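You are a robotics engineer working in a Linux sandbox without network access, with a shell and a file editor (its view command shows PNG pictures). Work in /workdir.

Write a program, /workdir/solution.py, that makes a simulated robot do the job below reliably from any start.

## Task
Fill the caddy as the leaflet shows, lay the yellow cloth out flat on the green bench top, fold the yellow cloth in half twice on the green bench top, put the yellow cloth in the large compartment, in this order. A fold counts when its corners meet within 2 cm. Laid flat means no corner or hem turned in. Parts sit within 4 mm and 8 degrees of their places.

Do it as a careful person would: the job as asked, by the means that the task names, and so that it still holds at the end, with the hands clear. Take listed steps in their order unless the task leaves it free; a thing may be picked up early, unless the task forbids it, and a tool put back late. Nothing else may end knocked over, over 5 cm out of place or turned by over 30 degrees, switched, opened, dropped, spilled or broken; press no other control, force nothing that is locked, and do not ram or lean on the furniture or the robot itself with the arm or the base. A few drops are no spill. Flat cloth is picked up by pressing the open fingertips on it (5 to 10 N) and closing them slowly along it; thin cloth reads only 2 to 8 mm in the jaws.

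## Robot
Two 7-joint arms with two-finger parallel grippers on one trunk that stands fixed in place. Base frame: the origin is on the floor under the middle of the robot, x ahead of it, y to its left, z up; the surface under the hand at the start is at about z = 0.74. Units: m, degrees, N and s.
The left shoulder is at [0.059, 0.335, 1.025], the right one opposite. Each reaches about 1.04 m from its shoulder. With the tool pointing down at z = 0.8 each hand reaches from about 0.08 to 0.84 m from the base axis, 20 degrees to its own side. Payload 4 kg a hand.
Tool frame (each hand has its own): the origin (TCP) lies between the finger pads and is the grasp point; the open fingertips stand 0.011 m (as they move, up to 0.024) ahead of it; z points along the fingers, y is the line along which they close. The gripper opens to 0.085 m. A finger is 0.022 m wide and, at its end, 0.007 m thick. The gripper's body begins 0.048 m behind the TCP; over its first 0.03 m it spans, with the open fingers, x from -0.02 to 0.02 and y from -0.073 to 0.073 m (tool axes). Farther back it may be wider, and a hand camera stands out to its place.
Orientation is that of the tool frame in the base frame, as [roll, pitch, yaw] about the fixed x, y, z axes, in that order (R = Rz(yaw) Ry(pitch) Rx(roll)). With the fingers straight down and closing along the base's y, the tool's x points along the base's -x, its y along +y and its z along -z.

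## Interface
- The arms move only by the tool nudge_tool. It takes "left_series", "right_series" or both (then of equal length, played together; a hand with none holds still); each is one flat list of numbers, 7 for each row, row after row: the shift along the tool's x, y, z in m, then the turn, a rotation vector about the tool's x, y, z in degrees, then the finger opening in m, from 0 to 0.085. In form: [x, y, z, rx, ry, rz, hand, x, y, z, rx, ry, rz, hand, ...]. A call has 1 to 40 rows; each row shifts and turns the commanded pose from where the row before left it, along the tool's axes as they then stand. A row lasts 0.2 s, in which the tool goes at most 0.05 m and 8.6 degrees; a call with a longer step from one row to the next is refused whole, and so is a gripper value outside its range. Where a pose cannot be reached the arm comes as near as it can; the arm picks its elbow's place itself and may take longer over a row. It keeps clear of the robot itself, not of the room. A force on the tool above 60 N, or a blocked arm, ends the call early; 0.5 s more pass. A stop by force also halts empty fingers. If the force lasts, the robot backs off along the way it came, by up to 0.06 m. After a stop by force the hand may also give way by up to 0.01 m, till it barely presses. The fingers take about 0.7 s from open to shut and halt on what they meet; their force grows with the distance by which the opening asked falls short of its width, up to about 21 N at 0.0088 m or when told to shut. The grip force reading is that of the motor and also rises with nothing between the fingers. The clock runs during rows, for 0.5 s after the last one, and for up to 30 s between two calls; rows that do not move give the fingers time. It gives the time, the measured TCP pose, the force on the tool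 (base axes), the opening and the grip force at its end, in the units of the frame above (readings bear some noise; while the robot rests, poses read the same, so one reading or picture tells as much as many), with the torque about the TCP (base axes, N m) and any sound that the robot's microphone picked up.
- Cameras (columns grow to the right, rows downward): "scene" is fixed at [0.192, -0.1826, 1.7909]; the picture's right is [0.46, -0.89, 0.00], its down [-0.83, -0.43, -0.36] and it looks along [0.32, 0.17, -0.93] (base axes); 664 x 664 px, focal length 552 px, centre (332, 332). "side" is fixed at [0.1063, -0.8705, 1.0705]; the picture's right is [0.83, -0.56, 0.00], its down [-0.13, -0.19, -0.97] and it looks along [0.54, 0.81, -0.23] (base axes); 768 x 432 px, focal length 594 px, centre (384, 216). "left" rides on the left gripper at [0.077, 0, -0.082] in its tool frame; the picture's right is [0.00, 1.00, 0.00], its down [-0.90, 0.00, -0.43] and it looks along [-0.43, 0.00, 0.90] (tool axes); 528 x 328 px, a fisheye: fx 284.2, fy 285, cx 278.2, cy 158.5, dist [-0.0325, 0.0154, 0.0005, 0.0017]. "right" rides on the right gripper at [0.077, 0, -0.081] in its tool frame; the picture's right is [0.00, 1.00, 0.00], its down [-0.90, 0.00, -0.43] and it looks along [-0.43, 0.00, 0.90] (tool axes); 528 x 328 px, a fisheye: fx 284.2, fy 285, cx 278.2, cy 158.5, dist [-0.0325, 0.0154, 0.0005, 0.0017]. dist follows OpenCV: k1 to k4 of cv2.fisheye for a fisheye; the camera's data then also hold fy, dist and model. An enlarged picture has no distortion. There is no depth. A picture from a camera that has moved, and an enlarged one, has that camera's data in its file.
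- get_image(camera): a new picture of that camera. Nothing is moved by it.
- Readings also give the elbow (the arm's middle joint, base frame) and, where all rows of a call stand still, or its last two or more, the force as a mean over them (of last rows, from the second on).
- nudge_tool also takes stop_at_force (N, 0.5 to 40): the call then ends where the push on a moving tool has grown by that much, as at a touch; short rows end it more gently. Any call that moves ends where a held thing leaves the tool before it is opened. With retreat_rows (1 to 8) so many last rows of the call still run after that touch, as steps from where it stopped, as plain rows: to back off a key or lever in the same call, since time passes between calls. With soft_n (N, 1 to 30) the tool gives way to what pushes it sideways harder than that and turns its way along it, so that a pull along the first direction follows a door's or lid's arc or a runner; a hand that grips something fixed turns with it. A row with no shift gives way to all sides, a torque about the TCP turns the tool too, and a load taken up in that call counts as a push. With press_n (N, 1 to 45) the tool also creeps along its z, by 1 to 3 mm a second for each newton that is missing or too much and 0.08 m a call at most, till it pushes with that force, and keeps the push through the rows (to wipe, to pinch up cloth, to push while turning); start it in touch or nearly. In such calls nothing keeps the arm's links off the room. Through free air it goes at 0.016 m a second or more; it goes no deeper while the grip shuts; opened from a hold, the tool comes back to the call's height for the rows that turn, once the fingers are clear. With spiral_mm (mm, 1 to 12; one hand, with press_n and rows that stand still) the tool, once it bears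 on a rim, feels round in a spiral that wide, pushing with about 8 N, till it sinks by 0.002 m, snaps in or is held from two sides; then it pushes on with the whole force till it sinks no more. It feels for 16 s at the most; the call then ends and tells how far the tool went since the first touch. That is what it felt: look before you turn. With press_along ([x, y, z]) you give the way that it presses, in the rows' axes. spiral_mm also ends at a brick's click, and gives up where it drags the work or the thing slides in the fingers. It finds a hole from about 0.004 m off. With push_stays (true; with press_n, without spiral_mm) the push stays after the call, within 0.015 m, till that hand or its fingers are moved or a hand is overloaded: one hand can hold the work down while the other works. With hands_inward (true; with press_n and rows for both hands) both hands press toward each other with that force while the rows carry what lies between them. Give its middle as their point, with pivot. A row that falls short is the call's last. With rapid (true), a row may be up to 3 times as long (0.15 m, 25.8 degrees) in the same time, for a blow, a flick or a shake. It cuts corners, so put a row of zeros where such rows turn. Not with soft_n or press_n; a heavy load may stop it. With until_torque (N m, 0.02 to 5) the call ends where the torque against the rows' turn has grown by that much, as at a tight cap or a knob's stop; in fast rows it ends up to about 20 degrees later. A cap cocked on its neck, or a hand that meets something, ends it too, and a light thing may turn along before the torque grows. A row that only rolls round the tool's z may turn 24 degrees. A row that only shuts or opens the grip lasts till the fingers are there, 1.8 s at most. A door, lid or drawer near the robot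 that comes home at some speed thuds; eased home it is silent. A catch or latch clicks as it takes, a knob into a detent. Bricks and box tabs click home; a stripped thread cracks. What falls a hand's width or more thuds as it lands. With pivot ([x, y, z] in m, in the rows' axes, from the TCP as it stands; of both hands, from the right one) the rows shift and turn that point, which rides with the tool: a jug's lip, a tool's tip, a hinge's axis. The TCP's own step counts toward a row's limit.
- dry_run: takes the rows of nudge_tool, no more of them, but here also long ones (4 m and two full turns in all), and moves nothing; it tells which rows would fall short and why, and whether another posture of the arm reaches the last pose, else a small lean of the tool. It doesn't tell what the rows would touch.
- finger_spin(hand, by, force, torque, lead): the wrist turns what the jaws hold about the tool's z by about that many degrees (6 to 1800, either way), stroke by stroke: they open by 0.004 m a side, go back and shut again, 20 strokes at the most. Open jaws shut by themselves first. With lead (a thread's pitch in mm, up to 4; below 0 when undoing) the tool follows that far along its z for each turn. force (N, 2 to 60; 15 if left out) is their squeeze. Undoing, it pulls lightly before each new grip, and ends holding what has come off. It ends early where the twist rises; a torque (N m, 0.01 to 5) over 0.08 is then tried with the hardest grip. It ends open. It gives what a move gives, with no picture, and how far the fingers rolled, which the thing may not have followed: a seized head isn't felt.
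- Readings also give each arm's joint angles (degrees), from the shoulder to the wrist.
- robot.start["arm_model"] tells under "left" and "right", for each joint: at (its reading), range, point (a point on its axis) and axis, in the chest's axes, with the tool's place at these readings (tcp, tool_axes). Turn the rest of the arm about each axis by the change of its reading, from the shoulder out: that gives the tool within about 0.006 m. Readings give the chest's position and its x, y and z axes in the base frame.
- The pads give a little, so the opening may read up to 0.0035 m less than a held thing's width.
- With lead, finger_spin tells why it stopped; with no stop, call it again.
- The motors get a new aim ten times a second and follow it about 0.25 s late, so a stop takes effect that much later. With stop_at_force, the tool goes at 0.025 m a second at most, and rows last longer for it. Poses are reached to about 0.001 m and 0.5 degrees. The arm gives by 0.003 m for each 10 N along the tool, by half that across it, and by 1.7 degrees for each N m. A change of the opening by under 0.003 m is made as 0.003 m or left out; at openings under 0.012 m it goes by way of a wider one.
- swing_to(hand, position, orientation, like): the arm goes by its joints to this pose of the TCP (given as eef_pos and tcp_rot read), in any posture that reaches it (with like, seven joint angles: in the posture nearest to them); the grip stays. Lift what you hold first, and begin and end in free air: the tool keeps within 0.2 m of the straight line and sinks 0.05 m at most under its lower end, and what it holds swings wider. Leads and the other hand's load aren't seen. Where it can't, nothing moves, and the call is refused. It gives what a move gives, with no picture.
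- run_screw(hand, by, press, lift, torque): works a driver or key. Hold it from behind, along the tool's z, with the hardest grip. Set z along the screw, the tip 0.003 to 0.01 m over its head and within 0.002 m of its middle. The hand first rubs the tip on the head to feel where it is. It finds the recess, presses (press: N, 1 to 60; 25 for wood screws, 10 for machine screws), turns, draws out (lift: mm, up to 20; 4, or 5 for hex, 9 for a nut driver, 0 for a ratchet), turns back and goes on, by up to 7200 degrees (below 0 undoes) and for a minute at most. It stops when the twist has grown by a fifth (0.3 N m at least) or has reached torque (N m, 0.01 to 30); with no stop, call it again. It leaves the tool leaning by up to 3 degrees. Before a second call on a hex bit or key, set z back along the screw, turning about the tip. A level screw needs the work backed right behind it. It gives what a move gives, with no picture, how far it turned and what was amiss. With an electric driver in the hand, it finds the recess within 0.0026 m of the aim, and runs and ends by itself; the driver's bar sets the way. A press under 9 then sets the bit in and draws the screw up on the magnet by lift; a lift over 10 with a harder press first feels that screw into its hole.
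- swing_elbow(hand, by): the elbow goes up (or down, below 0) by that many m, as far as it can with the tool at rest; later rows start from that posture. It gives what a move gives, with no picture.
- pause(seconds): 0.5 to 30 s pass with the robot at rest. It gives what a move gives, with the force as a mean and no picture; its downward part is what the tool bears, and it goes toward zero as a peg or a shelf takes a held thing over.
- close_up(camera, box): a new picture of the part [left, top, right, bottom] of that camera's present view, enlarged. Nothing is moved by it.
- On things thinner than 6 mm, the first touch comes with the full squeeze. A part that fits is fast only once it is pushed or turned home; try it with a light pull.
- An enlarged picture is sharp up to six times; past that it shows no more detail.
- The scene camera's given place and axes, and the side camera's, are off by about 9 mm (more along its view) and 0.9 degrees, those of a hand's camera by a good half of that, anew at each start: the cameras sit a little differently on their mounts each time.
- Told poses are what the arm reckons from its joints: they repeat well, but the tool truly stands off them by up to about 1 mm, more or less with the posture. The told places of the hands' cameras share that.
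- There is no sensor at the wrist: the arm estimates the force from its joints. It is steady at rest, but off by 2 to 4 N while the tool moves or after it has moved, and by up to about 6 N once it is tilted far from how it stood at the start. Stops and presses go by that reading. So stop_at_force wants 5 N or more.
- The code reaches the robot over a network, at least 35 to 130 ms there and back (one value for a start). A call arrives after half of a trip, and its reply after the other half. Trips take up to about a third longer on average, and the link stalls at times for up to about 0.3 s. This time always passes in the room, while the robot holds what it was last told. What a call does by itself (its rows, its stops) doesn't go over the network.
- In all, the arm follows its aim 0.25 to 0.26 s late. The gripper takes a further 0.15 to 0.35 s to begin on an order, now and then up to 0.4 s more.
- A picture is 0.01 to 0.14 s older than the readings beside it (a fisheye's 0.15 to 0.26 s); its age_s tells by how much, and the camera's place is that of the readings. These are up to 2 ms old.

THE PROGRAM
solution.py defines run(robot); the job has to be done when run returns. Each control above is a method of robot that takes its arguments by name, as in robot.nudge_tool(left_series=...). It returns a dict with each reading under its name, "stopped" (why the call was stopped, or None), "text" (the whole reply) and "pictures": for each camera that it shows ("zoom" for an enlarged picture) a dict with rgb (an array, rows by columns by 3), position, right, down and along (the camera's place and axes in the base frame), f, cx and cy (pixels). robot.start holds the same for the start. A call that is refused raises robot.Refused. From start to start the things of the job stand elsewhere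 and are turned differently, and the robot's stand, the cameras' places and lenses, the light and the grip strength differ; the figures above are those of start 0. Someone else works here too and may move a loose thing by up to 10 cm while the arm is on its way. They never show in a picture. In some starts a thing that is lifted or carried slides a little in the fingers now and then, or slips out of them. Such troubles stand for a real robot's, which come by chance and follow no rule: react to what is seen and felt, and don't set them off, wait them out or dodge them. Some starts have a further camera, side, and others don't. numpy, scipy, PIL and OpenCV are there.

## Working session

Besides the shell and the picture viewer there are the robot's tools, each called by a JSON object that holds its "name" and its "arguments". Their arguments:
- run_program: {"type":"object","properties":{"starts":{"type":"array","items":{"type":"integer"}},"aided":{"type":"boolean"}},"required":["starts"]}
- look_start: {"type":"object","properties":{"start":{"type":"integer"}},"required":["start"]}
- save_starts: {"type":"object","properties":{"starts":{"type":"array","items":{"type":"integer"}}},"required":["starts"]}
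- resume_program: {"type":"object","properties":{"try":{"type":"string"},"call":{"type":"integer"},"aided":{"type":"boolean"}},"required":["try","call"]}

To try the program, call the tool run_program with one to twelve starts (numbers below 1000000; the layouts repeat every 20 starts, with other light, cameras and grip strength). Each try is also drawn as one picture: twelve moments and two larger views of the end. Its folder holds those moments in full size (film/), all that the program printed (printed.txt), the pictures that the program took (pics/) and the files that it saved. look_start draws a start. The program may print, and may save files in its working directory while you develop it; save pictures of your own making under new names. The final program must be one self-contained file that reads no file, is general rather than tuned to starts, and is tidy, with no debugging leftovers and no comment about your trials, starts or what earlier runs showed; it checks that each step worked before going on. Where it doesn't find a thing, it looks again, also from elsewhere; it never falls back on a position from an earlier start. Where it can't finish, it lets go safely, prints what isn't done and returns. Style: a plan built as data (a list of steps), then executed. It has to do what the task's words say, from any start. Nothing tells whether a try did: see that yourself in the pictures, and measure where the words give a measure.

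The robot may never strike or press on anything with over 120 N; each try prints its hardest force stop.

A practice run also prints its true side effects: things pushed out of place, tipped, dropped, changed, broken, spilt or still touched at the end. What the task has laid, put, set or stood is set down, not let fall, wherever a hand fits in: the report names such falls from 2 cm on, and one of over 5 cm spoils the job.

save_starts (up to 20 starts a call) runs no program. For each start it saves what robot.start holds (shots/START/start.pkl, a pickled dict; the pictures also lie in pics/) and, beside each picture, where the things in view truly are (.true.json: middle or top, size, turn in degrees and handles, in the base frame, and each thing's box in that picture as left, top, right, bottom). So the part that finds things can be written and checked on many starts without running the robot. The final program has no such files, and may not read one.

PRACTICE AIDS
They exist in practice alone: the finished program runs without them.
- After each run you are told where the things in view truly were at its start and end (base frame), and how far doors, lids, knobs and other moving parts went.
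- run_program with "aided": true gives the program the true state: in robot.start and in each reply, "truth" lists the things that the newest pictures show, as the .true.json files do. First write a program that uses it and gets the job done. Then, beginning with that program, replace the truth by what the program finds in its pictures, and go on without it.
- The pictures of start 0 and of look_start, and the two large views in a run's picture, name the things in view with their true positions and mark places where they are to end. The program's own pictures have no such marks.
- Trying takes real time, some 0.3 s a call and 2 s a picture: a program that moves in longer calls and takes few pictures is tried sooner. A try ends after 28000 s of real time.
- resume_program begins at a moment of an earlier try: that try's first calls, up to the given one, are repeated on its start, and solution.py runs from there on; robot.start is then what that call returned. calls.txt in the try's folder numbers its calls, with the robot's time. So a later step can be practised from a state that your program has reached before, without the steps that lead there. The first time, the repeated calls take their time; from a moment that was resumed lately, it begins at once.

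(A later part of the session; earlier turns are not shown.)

View /workdir/my/a.png

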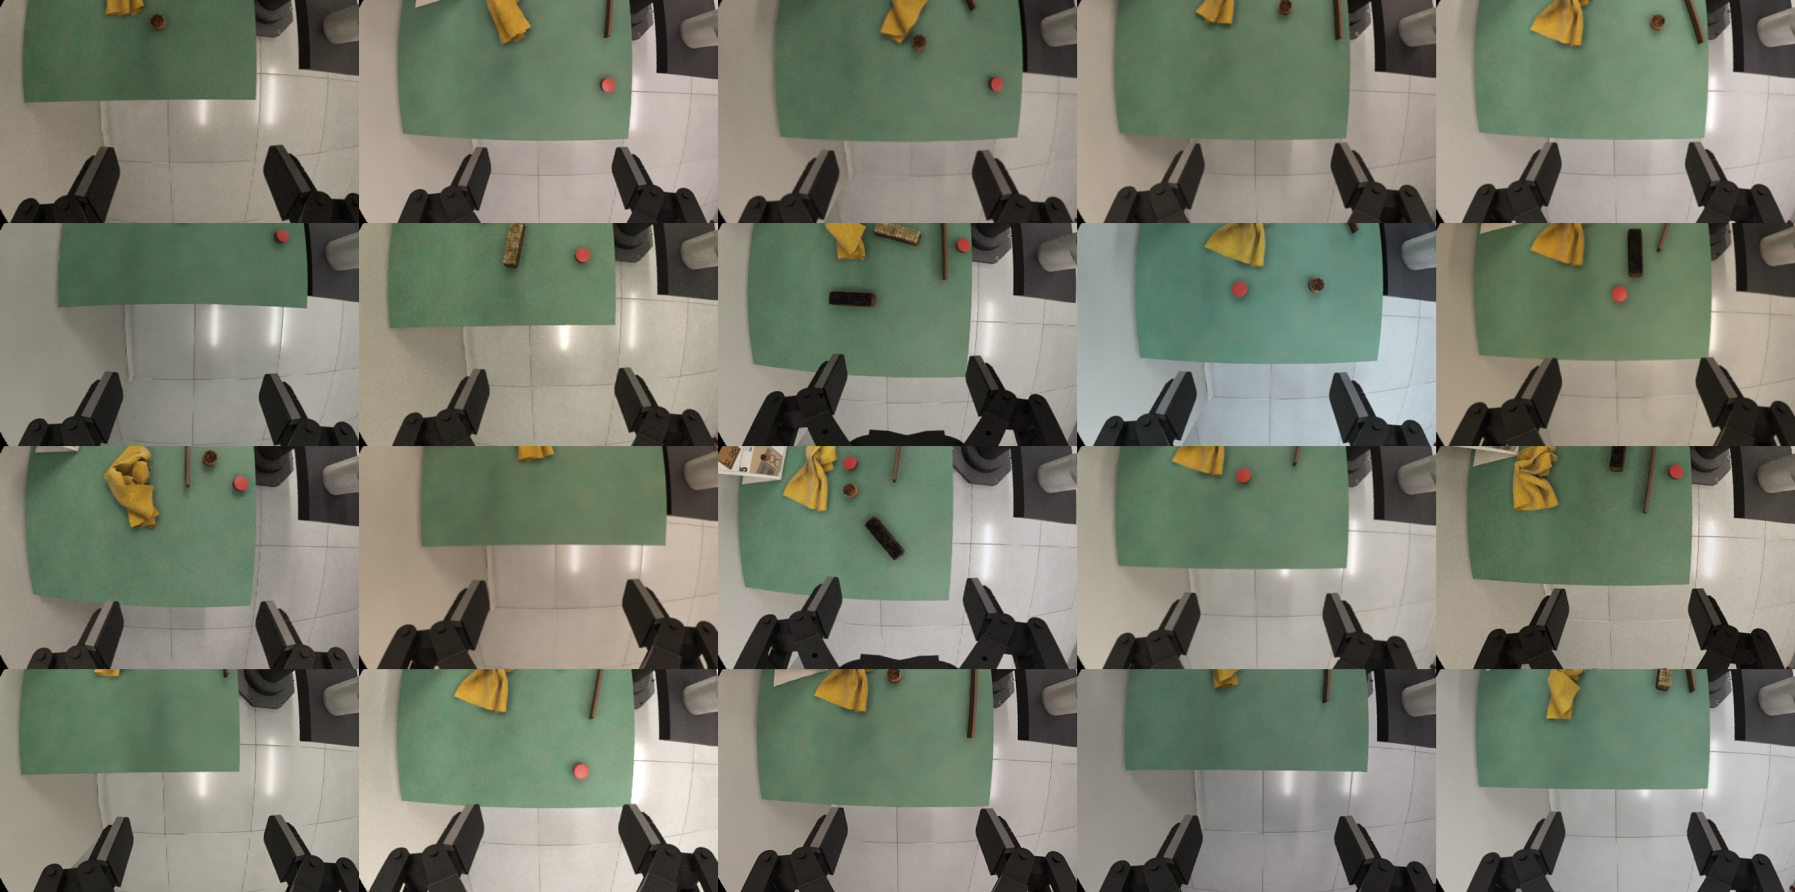

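```bash
cd /workdir/dev; wc -l src/*.py; cat src/10_motion.py
```

```text
   434 src/10_motion.py
    81 src/20_camera.py
   201 src/30_sight.py
   248 src/40_things.py
    82 src/50_workplace.py
   308 src/60_filling.py
    96 src/70_sheet.py
   218 src/75_holds.py
   296 src/80_cloth.py
    70 src/90_plan.py
  2034 total
"""Fill a shoe care caddy, then spread, fold and stow its cloth, with two arms."""
import itertools
from dataclasses import dataclass, field, replace
from functools import cached_property
from typing import Callable

import cv2
import numpy as np
from scipy import ndimage
from scipy.optimize import least_squares, minimize
from scipy.spatial import cKDTree
from scipy.spatial.transform import Rotation

SIDES = ("left", "right")
UP = np.array([0.0, 0.0, 1.0])
BENCH = 0.74
WIDE_OPEN = 0.085


class Trouble(Exception):
    """A step cannot go on as planned."""


class Mishap(Exception):
    """Something went amiss that a fresh look and another go can mend."""


# ---------------------------------------------------------------- geometry

def unit(vector):
    vector = np.asarray(vector, float)
    return vector / (np.linalg.norm(vector, axis=-1, keepdims=True) + 1e-12)


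def length(vector):
    return np.linalg.norm(vector, axis=-1)


def wrap(angle, period=360.0):
    return (angle + period / 2) % period - period / 2


def bearing(vector):
    return float(np.degrees(np.arctan2(vector[1], vector[0])))


def toward(angle):
    return np.array([np.cos(np.radians(angle)), np.sin(np.radians(angle))])


def across(vector):
    """The vector turned a quarter turn to the left."""
    vector = np.asarray(vector)
    return np.stack([-vector[..., 1], vector[..., 0]], -1)


def cross2(a, b):
    return a[..., 0] * b[..., 1] - a[..., 1] * b[..., 0]


def at_height(points, z):
    points = np.asarray(points, float)[..., :2]
    return np.concatenate([points, np.broadcast_to(z, points.shape[:-1])[..., None]], -1)


def spin(angle):
    c, s = toward(angle)
    return np.array([[c, -s, 0.0], [s, c, 0.0], [0.0, 0.0, 1.0]])


def turn_matrix(rotvec):
    return cv2.Rodrigues(np.asarray(rotvec, float))[0]


def turn_vector(matrix):
    return Rotation.from_matrix(matrix).as_rotvec()


def block(xs, ys, zs):
    """The corners of a box."""
    return np.array(list(itertools.product(xs, ys, zs)))


@dataclass(frozen=True)
class Spot:
    """A place and a turn on the level."""
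    xy: np.ndarray
    yaw: float = 0.0

    def place(self, points):
        points = np.asarray(points, float)
        size = points.shape[-1]
        return points @ spin(self.yaw)[:size, :size].T + at_height(self.xy, 0.0)[:size]

    def local(self, points):
        return (np.asarray(points)[..., :2] - self.xy) @ spin(self.yaw)[:2, :2]

    def gap(self, points, size):
        """How far points lie outside a rectangle of this size that stands here."""
        over = np.abs(self.local(points)) - np.asarray(size[:2]) / 2
        return length(np.maximum(over, 0.0)) + np.minimum(over.max(-1), 0.0)


FINGERS_DOWN = np.diag([-1.0, 1.0, -1.0])


@dataclass(frozen=True)
class Pose:
    """A tool pose: the hand's camera looks along `heading`; `lean` tips the tool about the base's x and y."""
    pos: np.ndarray
    heading: float = 0.0
    lean: np.ndarray = field(default_factory=lambda: np.zeros(2))

    @property
    def axes(self):
        return turn_matrix(np.radians([*self.lean, 0.0])) @ spin(self.heading) @ FINGERS_DOWN

    @staticmethod
    def from_axes(pos, axes):
        pivot = np.cross(-UP, axes[:, 2])
        lean = unit(pivot) * np.arctan2(length(pivot), -axes[2, 2])
        upright = turn_matrix(-lean) @ axes
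        return Pose(np.array(pos, float), bearing(-upright[:, 0]), np.degrees(lean[:2]))

    def shifted(self, shift):
        return replace(self, pos=self.pos + shift)

    def at(self, z):
        return replace(self, pos=at_height(self.pos, z))

    def blend(self, other, share):
        return Pose(self.pos + share * (other.pos - self.pos),
                    self.heading + share * (other.heading - self.heading),
                    self.lean + share * (other.lean - self.lean))


def lean_toward(direction, angle):
    """The lean that swings the fingertips toward a level direction."""
    return -across(unit(np.asarray(direction)[:2])) * angle


def fingertip(opening):
    """How far the fingertips stand ahead of the TCP."""
    return np.sqrt(0.0605 ** 2 - (opening / 2 - 0.0052) ** 2) - 0.0367


# Balls (x, y, z, radius in the tool frame) that stand for the fingers, the gripper, its camera and the wrist.
HAND_BALLS = np.array([(0, 0.025, 0, 0.025), (0, -0.025, 0, 0.025), (0, 0.04, -0.05, 0.035), (0, -0.04, -0.05, 0.035),
                       (0, 0, -0.11, 0.05), (0.077, 0, -0.095, 0.035), (0, 0, -0.22, 0.09)])


def with_tips_at(point, heading, lean=np.zeros(2), opening=0.0):
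    """The pose that has the point midway between the fingertips."""
    pose = Pose(np.asarray(point, float), heading, lean)
    return pose.shifted(-fingertip(opening) * pose.axes[:, 2])


# ---------------------------------------------------------------- arms

class Arm:
    """One arm's kinematics, its commanded pose and its latest readings."""

    ELBOW_CHOICES = (-30, -10, -50, 10, -70, 30)

    def __init__(self, side, start):
        self.side = side
        self.sign = 1.0 if side == "left" else -1.0
        model = start["arm_model"][side]
        chest, origin = np.array(start["chest axes"]).T, np.array(start["chest position"])
        self.reference = np.radians(model["at"])
        self.limits = np.radians(model["range"])
        self.points = np.array(model["point"]) @ chest.T + origin
        self.pivots = unit(np.array(model["axis"]) @ chest.T)
        self.tcp = chest @ model["tcp"] + origin
        self.tool = Rotation.from_matrix(chest @ np.array(model["tool_axes"]).T).as_matrix()
        tip, self.straight_axes, joints, _ = self.forward(np.zeros(7))
        self.shoulder = at_height(joints[0], joints[1][2])
        self.links = np.diff([joints[1][2], joints[3][2], joints[5][2], tip[2]])
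        self.room = lambda pose: 1.0
        self.take_readings(start)
        self.aim = self.pose
        self.opening = min(self.width, WIDE_OPEN)

    def take_readings(self, reply):
        axes = Rotation.from_euler("xyz", reply[f"{self.side}_tcp_rot"], degrees=True).as_matrix()
        self.pose = Pose.from_axes(reply[f"{self.side}_eef_pos"], axes)
        self.joints = np.radians(reply[f"{self.side}_joint angles"])
        self.width = reply[f"{self.side}_grip_width"]
        self.force = np.array(reply.get(f"{self.side}_mean force", reply[f"{self.side}_contact_force"]))

    def forward(self, joints):
        turn, shift, points, pivots = np.eye(3), np.zeros(3), [], []
        for angle, point, pivot in zip(joints - self.reference, self.points, self.pivots):
            points.append(turn @ point + shift)
            pivots.append(turn @ pivot)
            step = turn_matrix(pivot * angle)
            shift = shift + turn @ (point - step @ point)
            turn = turn @ step
        return turn @ self.tcp + shift, turn @ self.tool, np.array(points), np.array(pivots)

    def settle(self, joints, pose):
        """The nearest joint angles that give the pose, or None."""
        goal = pose.axes
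        for _ in range(12):
            tip, axes, points, pivots = self.forward(joints)
            error = np.concatenate([pose.pos - tip, 0.3 * cv2.Rodrigues(goal @ axes.T)[0].ravel()])
            if length(error) < 3e-4:
                return joints
            jacobian = np.vstack([np.cross(pivots, tip - points).T, 0.3 * pivots.T])
            step = jacobian.T @ np.linalg.solve(jacobian @ jacobian.T + 1e-5 * np.eye(6), error)
            joints = joints + step * min(1.0, 0.4 / np.abs(step).max())
        return None

    def margin(self, joints):
        """Degrees left to the nearest joint limit."""
        return float(np.degrees(np.minimum(joints - self.limits[:, 0], self.limits[:, 1] - joints).min()))

    def posture_with(self, pose, elbow):
        """Joint angles for a pose with the third joint at about `elbow` degrees, or None."""
        upper, fore, hand = self.links
        reach = pose.pos - hand * pose.axes[:, 2] - self.shoulder
        bend = (reach @ reach - upper ** 2 - fore ** 2) / (2 * upper * fore)
        if abs(bend) > 0.995:
            return None
        q3, q4 = np.radians(elbow), np.arccos(bend)
        out, aside, along = fore * np.sin(q4) * np.cos(q3), fore * np.sin(q4) * np.sin(q3), upper + fore * bend
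        if abs(reach[2]) > np.hypot(out, along):
            return None
        q2 = np.arccos(reach[2] / np.hypot(out, along)) - np.arctan2(out, along)
        ahead = out * np.cos(q2) + along * np.sin(q2)
        q1 = np.arctan2(aside, ahead) - self.sign * np.arctan2(reach[1], reach[0])
        joints = np.array([q1, q2, q3, q4, 0.0, 0.0, 0.0])
        wrist = self.straight_axes @ self.forward(joints)[1].T @ pose.axes @ self.straight_axes.T
        joints[4:] = (self.sign * np.arctan2(wrist[1, 2], wrist[0, 2]), np.arccos(np.clip(wrist[2, 2], -1, 1)),
                      self.sign * np.arctan2(wrist[2, 1], -wrist[2, 0]))
        return self.settle(joints, pose)

    def posture(self, pose, margin=8.0):
        """Comfortable joint angles for a pose that is clear of the room, or None."""
        if self.room(pose) < 0.004:
            return None
        for elbow in self.ELBOW_CHOICES:
            joints = self.posture_with(pose, elbow)
            if joints is not None and self.margin(joints) >= margin:
                return joints
        return None

    def follow(self, joints, poses, margin=3.0):
        """The joint angles after running through the poses, or None where a joint runs out."""
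        for pose in poses:
            joints = self.settle(joints, pose)
            if joints is None or self.margin(joints) < margin:
                return None
        return joints

    def wind(self, joints, start, goal, short=False):
        """The goal with its heading unwrapped for a straight move from start, and the joints there."""
        least = wrap(goal.heading - start.heading)
        for change in (least,) if short else (least, least - np.copysign(360.0, least)):
            end = replace(goal, heading=start.heading + change)
            count = 1 + int(max(length(end.pos - start.pos) / 0.08, abs(change) / 30,
                                length(end.lean - start.lean) / 20))
            poses = [start.blend(end, (k + 1) / count) for k in range(count)]
            reached = self.follow(joints, poses, min(3.0, self.margin(joints)))
            if reached is not None and min(map(self.room, poses)) > min(0.0, self.room(start) - 0.002):
                return end, reached
        return None, None

    def can_run(self, route):
        """Whether the arm can go along these straight legs from where it is."""
        pose, joints = self.aim, self.joints
        for goal in route:
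            pose, joints = self.wind(joints, pose, goal)
            if pose is None:
                return False
        return True

    def spare_reach(self, wrists):
        """How far places of the wrist lie within its reach."""
        distance = length(wrists - self.shoulder)
        return np.minimum(self.links[:2].sum() - distance, distance - 0.29)

    def around(self, azimuth, radius, z):
        return at_height(self.shoulder[:2] + radius * toward(azimuth), z)

    def raised(self, pose, height):
        """The pose at this height or more, drawn toward the middle of the arm's range as far as its reach needs."""
        pose = pose.at(max(pose.pos[2], height))
        middle = Pose(self.around(bearing(pose.pos - self.shoulder), 0.5, pose.pos[2]), pose.heading)
        options = (pose.blend(middle, share) for share in (0.0, 0.1, 0.2, 0.4, 0.7))
        return next((option for option in options if self.posture(option) is not None), middle)

    def routes(self, goal, height):
        """Ways to a goal that cross over at this height or more, the plainest first."""
        start = self.aim
        up, over = self.raised(start, height), self.raised(goal, height)
        yield [up, over, goal]
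        azimuth = np.mean([bearing(pose.pos - self.shoulder) for pose in (start, goal)])
        middle = self.around(azimuth, 0.5, max(height, min(up.pos[2], over.pos[2])))
        for heading in (start.heading, goal.heading, self.sign * 140):
            yield [up, Pose(middle, heading), over, goal]
        for share in (0.5, 0.0):
            yield [replace(up, lean=up.lean * share), Pose(middle, self.sign * 140), over, goal]


def eased(count):
    """Shares of a move after each of its rows, starting and ending gently."""
    ramp = np.arange(1, count + 1)
    speed = np.minimum(np.minimum(ramp, ramp[::-1]) / 2.5, 1.0)
    return np.cumsum(speed) / speed.sum()


def rows_needed(start, goal, speed):
    steps = max(length(goal.pos - start.pos) / (0.2 * speed),
                (abs(goal.heading - start.heading) + length(goal.lean - start.lean)) / 8.0)
    return next(n for n in itertools.count(max(1, int(steps))) if np.diff(eased(n), prepend=0).max() * steps <= 1)


class Rig:
    """The robot's controls, in base-frame poses."""

    def __init__(self, robot):
        self.robot = robot
        self.arms = {side: Arm(side, robot.start) for side in SIDES}
        self.left, self.right = self.arms["left"], self.arms["right"]

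    def other(self, arm):
        return self.right if arm is self.left else self.left

    def call(self, control, **arguments):
        try:
            reply = getattr(self.robot, control)(**arguments)
        except self.robot.Refused as refusal:
            for arm in self.arms.values():
                arm.aim = arm.pose
            raise Mishap(f"a move was refused ({refusal})") from refusal
        for arm in self.arms.values():
            arm.take_readings(reply)
        return reply

    def rest(self, seconds=0.5):
        self.call("pause", seconds=seconds)

    def play(self, tracks, **options):
        """Runs {arm: [(pose, opening), ...]} row by row; returns why it stopped, or None."""
        total = len(next(iter(tracks.values())))
        size = int(np.ceil(total / np.ceil(total / 40)))
        for first in range(0, total, size):
            series = {}
            for arm, track in tracks.items():
                rows = []
                for pose, opening in track[first:first + size]:
                    axes = arm.aim.axes
                    rows += [*(axes.T @ (pose.pos - arm.aim.pos)), *np.degrees(turn_vector(axes.T @ pose.axes)),
                             min(max(opening, 0.0), WIDE_OPEN)]
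                    arm.aim, arm.opening = pose, opening
                series[f"{arm.side}_series"] = [round(float(value), 6) for value in rows]
            stopped = self.call("nudge_tool", **series, **options)["stopped"]
            for arm in tracks:
                off = np.degrees(length(turn_vector(arm.aim.axes.T @ arm.pose.axes)))
                if stopped or "press_n" in options or length(arm.aim.pos - arm.pose.pos) > 0.008 or off > 3:
                    arm.aim = arm.pose
            if stopped:
                return stopped
        return None

    def move(self, routes, speed=0.2, openings=None, still=0, short=False, **options):
        """Moves {arm: [poses]} along straight legs, the arms in step; returns why it stopped, or None.

        Unless `short`, a hand turns the long way round where its wrist needs that.
        """
        openings = {arm: (openings or {}).get(arm, arm.opening) for arm in routes}
        tracks = {arm: [] for arm in routes}
        last = {arm: (arm.aim, arm.joints) for arm in routes}
        for goals in zip(*routes.values()):
            legs = {}
            for arm, goal in zip(routes, goals):
                start, joints = last[arm]
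                last[arm] = arm.wind(joints, start, goal, short)
                if last[arm][0] is None:
                    log('  unreachable?',arm.side,goal.pos,round(goal.heading),goal.lean.round())
                    last[arm] = replace(goal, heading=start.heading + wrap(goal.heading - start.heading)), joints
                legs[arm] = (start, last[arm][0])
            count = max(rows_needed(start, goal, speed) for start, goal in legs.values())
            for arm, (start, goal) in legs.items():
                tracks[arm] += [(start.blend(goal, share), openings[arm]) for share in eased(count)]
        for track in tracks.values():
            track += track[-1:] * still
        return self.play(tracks, **options)

    def go(self, arm, *poses, opening=None, **options):
        return self.move({arm: poses}, openings=None if opening is None else {arm: opening}, **options)

    def grip(self, openings, rows=1):
        """Changes the openings {arm: opening} in so many rows, with the tools at rest."""
        self.play({arm: [(arm.aim, value) for value in np.linspace(arm.opening, opening, rows + 1)[1:]]
                   for arm, opening in openings.items()})

    def feel(self, arm, goal, expected):
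        """Moves toward a goal till the tool touches; a touch above the height expected is felt for once more."""
        for _ in range(2):
            touched = self.go(arm, goal, speed=0.03, stop_at_force=7)
            if not touched or arm.pose.pos[2] < expected + 0.002:
                break
        return bool(touched)

    def bear_down(self, arm, poses, newtons):
        """Runs through poses, one a row, while pressing straight down."""
        down = [float(value) for value in -arm.aim.axes[2]]
        self.play({arm: [(pose, arm.opening) for pose in poses]}, press_n=newtons, press_along=down)

    def swing(self, arm, pose, joints):
        """Goes by the joints to a pose, in the posture given."""
        angles = Rotation.from_matrix(pose.axes).as_euler("xyz", degrees=True)
        reply = self.call("swing_to", hand=arm.side, position=[float(v) for v in pose.pos],
                          orientation=[float(v) for v in angles], like=[float(v) for v in np.degrees(joints)])
        arm.aim = arm.pose if reply["stopped"] or length(arm.pose.pos - pose.pos) > 0.008 else pose
        return reply["stopped"]

    def travel(self, arm, goal, height, **options):
        """Rises to a height, crosses over and comes down to the goal."""
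        route = next(filter(arm.can_run, arm.routes(goal, height)), None)
        if route is None:
            raise Mishap(f"the {arm.side} arm finds no way to {np.round(goal.pos, 3)}")
        return self.go(arm, *route, **options)

    def trim(self, arm, goal):
        """Takes out what the measured pose is off from the goal."""
        for _ in range(3):
            shift, turn = goal.pos - arm.pose.pos, goal.axes @ arm.pose.axes.T
            if length(shift) < 4e-4 and length(turn_vector(turn)) < np.radians(0.15):
                break
            aim = Pose.from_axes(arm.aim.pos + 0.8 * shift, turn_matrix(0.8 * turn_vector(turn)) @ arm.aim.axes)
            self.play({arm: [(aim, arm.opening)] * 2})
```

```bash
cd /workdir/dev; cat src/75_holds.py
```

```text
# ---------------------------------------------------------------- holding and laying cloth

NIP_DEPTH = 0.034


def nod(angle):
    return turn_matrix(np.radians([0.0, angle, 0.0]))


@dataclass(frozen=True)
class Nip:
    """Where cloth is pinched up: the fingers meet at `point`, closing along `inward`, toward the cloth's body.

    With `still` at 1 the inner finger rests and the outer one goes the whole `span`; at 0 both go alike.
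    In the air `inward` is turned by `slant` from the way that the cloth hangs.
    """
    point: np.ndarray
    inward: np.ndarray
    slant: float = 0.0
    span: float = 0.044
    still: float = 1.0
    wad: tuple = (0.0009, 0.025)    # the openings that tell of a good hold
    floor: float = 0.0              # height of what the cloth lies on
    roll: float = 0.0               # how far the fingers lean to point inward
    press: float = 8.0              # the push on the fingertips; with none they skim the bench

    @staticmethod
    def at_corner(corner, slant=0.0):
        return Nip(corner.tip + NIP_DEPTH * corner.inward, corner.inward, slant)

    @staticmethod
    def at_hem(edge, inward):
        return Nip(edge + 0.056 * inward, inward)


@dataclass(frozen=True)
class Hold:
    """A hand at a Nip; `facing` (1 or -1) picks the side that its camera is on, `pitch` leans it that way."""
    arm: Arm
    nip: Nip
    facing: int
    pitch: float

    def pose(self, point, height, turn, opening):
        axes = turn @ spin(90 * self.facing) @ nod(self.pitch) @ FINGERS_DOWN
        height += 0.008 * abs(toward(self.pitch)[1])
        return Pose.from_axes(at_height(point, BENCH + height) - fingertip(opening) * axes[:, 2], axes)

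    def on_bench(self, height, opening=0.0):
        nip = self.nip
        point = nip.point - nip.inward * nip.still * opening / 2
        height += nip.floor + abs(toward(nip.roll)[1]) * (opening / 2 + 0.007)
        return self.pose(point, height, spin(bearing(nip.inward)) @ nod(-nip.roll), opening)

    def in_lane(self, lane, offset, stage, face, opening=0.0):
        back, aside, height, sag, roll = stage
        turn = spin(lane.yaw) @ nod(sag) @ spin(face * self.nip.slant) @ nod(-roll) @ spin(90 - 90 * face)
        return self.pose(lane.place([back, aside + face * offset]), height, turn, opening)


@dataclass(frozen=True)
class Lay:
    """How hanging cloth is laid in a lane, a Spot at the hands' last place that points along the trailing cloth."""
    hang: float             # length of what hangs from the fingers
    width: float
    run: float              # how far the hands go while they come down
    roll: float             # how far the fingers lean in the end
    low: float              # their height then
    skim: float = 0.0       # a shallow stretch before that, in which the hem meets the bench without buckling
    brush: float = 0.0      # how far aside the skim begins; that strokes out the corner on this side
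    sway: float = 0.0       # a last drag to one side and back, which draws out pleats
    face: int = 1           # -1 lays it other face up, so that the creases of the pinch curl up and can be wiped out
    floor: float = 0.0      # height of what it is laid on
    clear: float = 0.02     # height at which its hem is carried

    @property
    def course(self):
        """Stages: distance back along the lane, distance aside, height, slope of the cloth, lean of the fingers on it."""
        last, top, low = 0.6 * self.sway, self.floor + self.hang, self.floor + self.low
        stages = [(last + self.run + self.skim, self.brush, top + 0.014, 65, 90)]
        stages += [(last + self.run, 0, top - 0.02, 58, 86)] if self.skim else []
        stages += [(last + 0.46 * self.run, 0, top - self.hang / 2, 40, 57 + self.roll / 2), (last, 0, low, 0, self.roll)]
        return stages + [(share * last, aside * self.sway, low, 0, self.roll)
                         for share, aside in ((0.67, 0.7), (0.25, -0.7), (0, 0)) if self.sway]

    @property
    def head(self):
        return *self.course[0][:2], self.hang + self.clear, 65, 90

    @property
    def parting(self):
        back = 0.0008 * self.roll
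        return [(-back, 0, self.floor + 0.045, 0, self.roll), (-back - 0.005, 0, 0.11, 0, self.roll / 2)]

    def ground(self):
        """Points round where the cloth will rest, and round all that it and the hands sweep."""
        def rim(front, back, half, aside):
            share = np.linspace(0, 1, 7)
            return np.array([(front + s * (back - front), y + aside * s ** 2) for s in share for y in (-half, half)]
                            + [(x, y + half * (2 * s - 1)) for s in share[1:-1] for x, y in ((front, 0), (back, aside))])
        return (rim(-0.04, self.hang, self.width / 2, 0.0),
                rim(-0.04 - 0.002 * self.roll, self.head[0], self.width / 2 + 0.7 * self.sway, self.brush))


@dataclass(frozen=True)
class Move:
    """Cloth taken up by one or two Holds `gap` apart, the first on the left as seen along it, and laid in a lane."""
    holds: tuple
    gap: float
    lay: Lay
    lane: Spot

    def poses(self, stage, opening=0.0):
        return {hold.arm: hold.in_lane(self.lane, side * self.gap / 2, stage, self.lay.face, opening)
                for hold, side in zip(self.holds, (1, -1))}

    def rising(self):
        """Poses from the pinch up to the head of the lane."""
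        lay, nips = self.lay, [hold.nip for hold in self.holds]
        first, last = np.mean([nip.point for nip in nips], 0), self.lane.place(lay.head[:2])
        yaw = bearing(-across(nips[0].point - nips[1].point) if len(nips) > 1 else nips[0].inward)
        walled = lay.floor or nips[0].floor
        share = min(0.5, 0.06 / length(last - first)) if walled else 0.5
        midway = Spot(first + share * (last - first), yaw + share * wrap(self.lane.yaw + 90 - 90 * lay.face - yaw))
        hanging = replace(self, lane=midway, lay=replace(lay, face=1))
        return [{hold.arm: hold.on_bench(0.05) for hold in self.holds},
                hanging.poses((0, 0, (1.0 if walled else 0.85) * lay.hang + lay.clear, 70, 75)), self.poses(lay.head)]

    def keys(self):
        return self.rising() + [self.poses(stage) for stage in self.lay.course[1:] + self.lay.parting]


def arms_gap(postures):
    """The least distance between two arms' forearms and hands, given {arm: joints}."""
    bodies = []
    for arm, joints in postures.items():
        tip, axes, points, _ = arm.forward(joints)
        wrist = tip - arm.links[2] * axes[:, 2]
        centres = np.vstack([tip + HAND_BALLS[:, :3] @ axes.T, np.linspace(wrist, points[3], 6)])
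        bodies.append((centres, np.concatenate([HAND_BALLS[:, 3], np.full(6, 0.08)])))
    (ones, radii), (others, more) = bodies
    return float(np.min(length(ones[:, None] - others) - radii[:, None] - more))


class Planner:
    """Finds hands and lanes for cloth."""

    PITCHES = (0, 10, -10, 20, -20)

    def __init__(self, place):
        self.place, self.bench = place, place.bench

    def room(self, points):
        return self.bench.room(points, but=self.bench.cloth)

    def holds(self, arm, nip):
        """The Holds that an arm can take at a Nip, with their postures, the plainest first."""
        fingers = nip.point + np.outer([-nip.span * (1 + nip.still) / 2, nip.span * (1 - nip.still) / 2], nip.inward)
        room = self.bench.compartment_room(fingers) if nip.floor else self.room(fingers)
        if min(room.min() - 0.02, self.bench.inset(fingers).min() - 0.005) < 0:
            return []
        holds = (Hold(arm, nip, facing, pitch) for pitch in self.PITCHES for facing in (1, -1))
        return [(hold, joints) for hold in holds if (joints := arm.posture(hold.on_bench(0.0))) is not None
                and arm.posture(hold.on_bench(0.06, nip.span)) is not None]

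    def crews(self, nips):
        """Ways to share Nips out among the hands: each a list of (Hold, posture), the plainest first."""
        crews = []
        for arms in itertools.permutations(self.place.arms, len(nips)):
            if arms[0].sign * (nips[0].point - nips[-1].point)[1] < 0:
                continue
            for crew in itertools.product(*(self.holds(arm, nip) for arm, nip in zip(arms, nips))):
                gap = arms_gap({hold.arm: joints for hold, joints in crew}) if len(crew) > 1 else 1.0
                if gap > 0.015:
                    twist = sum(abs(np.degrees(joints[6])) for _, joints in crew)
                    crews.append((sum(abs(hold.pitch) for hold, _ in crew) + twist / 40 - 200 * min(gap, 0.05), crew))
        return [crew for _, crew in sorted(crews, key=lambda pair: pair[0])]

    def lanes(self, holds, gap, lay, home):
        """Lanes with room for a Lay, within the arms' reach and near `home`, the best first, each with its cost."""
        grid = block(np.arange(0.2, 0.86, 0.02), np.arange(-0.4, 0.66, 0.03), [0.0])[:, :2]
        if len(holds) > 1:
            yaws = [(turn + 90 - 90 * holds[0].arm.sign * lay.face, abs(turn) / 500) for turn in range(-48, 49, 12)]
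        else:
            yaws = [(bearing(lay.face * holds[0].nip.inward) + turn, abs(turn) / 3000) for turn in range(-180, 180, 15)]
        rest, sweep = lay.ground()
        lanes = []
        for yaw, cost in yaws:
            turned = Move(holds, gap, lay, Spot(np.zeros(2), yaw))
            resting, swept = (grid[:, None] + turned.lane.place(points) for points in (rest, sweep))
            room = np.minimum(self.room(swept).min(1), self.bench.inset(resting).min(1))
            spare = np.min([arm.spare_reach(at_height(grid, 0.0) + pose.pos - arm.links[2] * pose.axes[:, 2])
                            for stage in lay.course + lay.parting for arm, pose in turned.poses(stage).items()], 0)
            cost += length(resting.mean(1) - home) + 4 * np.maximum(0.04 - room, 0) + 4 * np.maximum(0.04 - spare, 0)
            lanes += [(cost[k], Spot(grid[k], yaw)) for k in np.flatnonzero((room > 0.005) & (spare > 0.01))]
        lanes.sort(key=lambda pair: pair[0])
        return lanes[:8] + lanes[8:200:12]

    def feasible(self, move, crew):
        state = {hold.arm: (hold.on_bench(0.0), joints) for hold, joints in crew}
        for poses in move.keys():
            for arm, goal in poses.items():
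                state[arm] = arm.wind(state[arm][1], state[arm][0], goal, short=True)
                if state[arm][0] is None or arm.posture(goal, 5) is None:
                    return False
            if len(crew) > 1 and arms_gap({arm: joints for arm, (_, joints) in state.items()}) < 0.0:
                return False
        return True

    def move(self, nips, gap, lay, home=None, lanes=None):
        """The best Move for these Nips, toward `home` or into one of the lanes given with their costs, or None."""
        options = []
        for rank, crew in enumerate(self.crews(nips)[:20 if lanes else 6]):
            holds = tuple(hold for hold, _ in crew)
            options += [(cost + 0.03 * rank, Move(holds, gap, lay, lane), crew)
                        for cost, lane in lanes or self.lanes(holds, gap, lay, home)]
        options.sort(key=lambda option: option[0])
        return next((move for _, move, crew in options if self.feasible(move, crew)), None)
```

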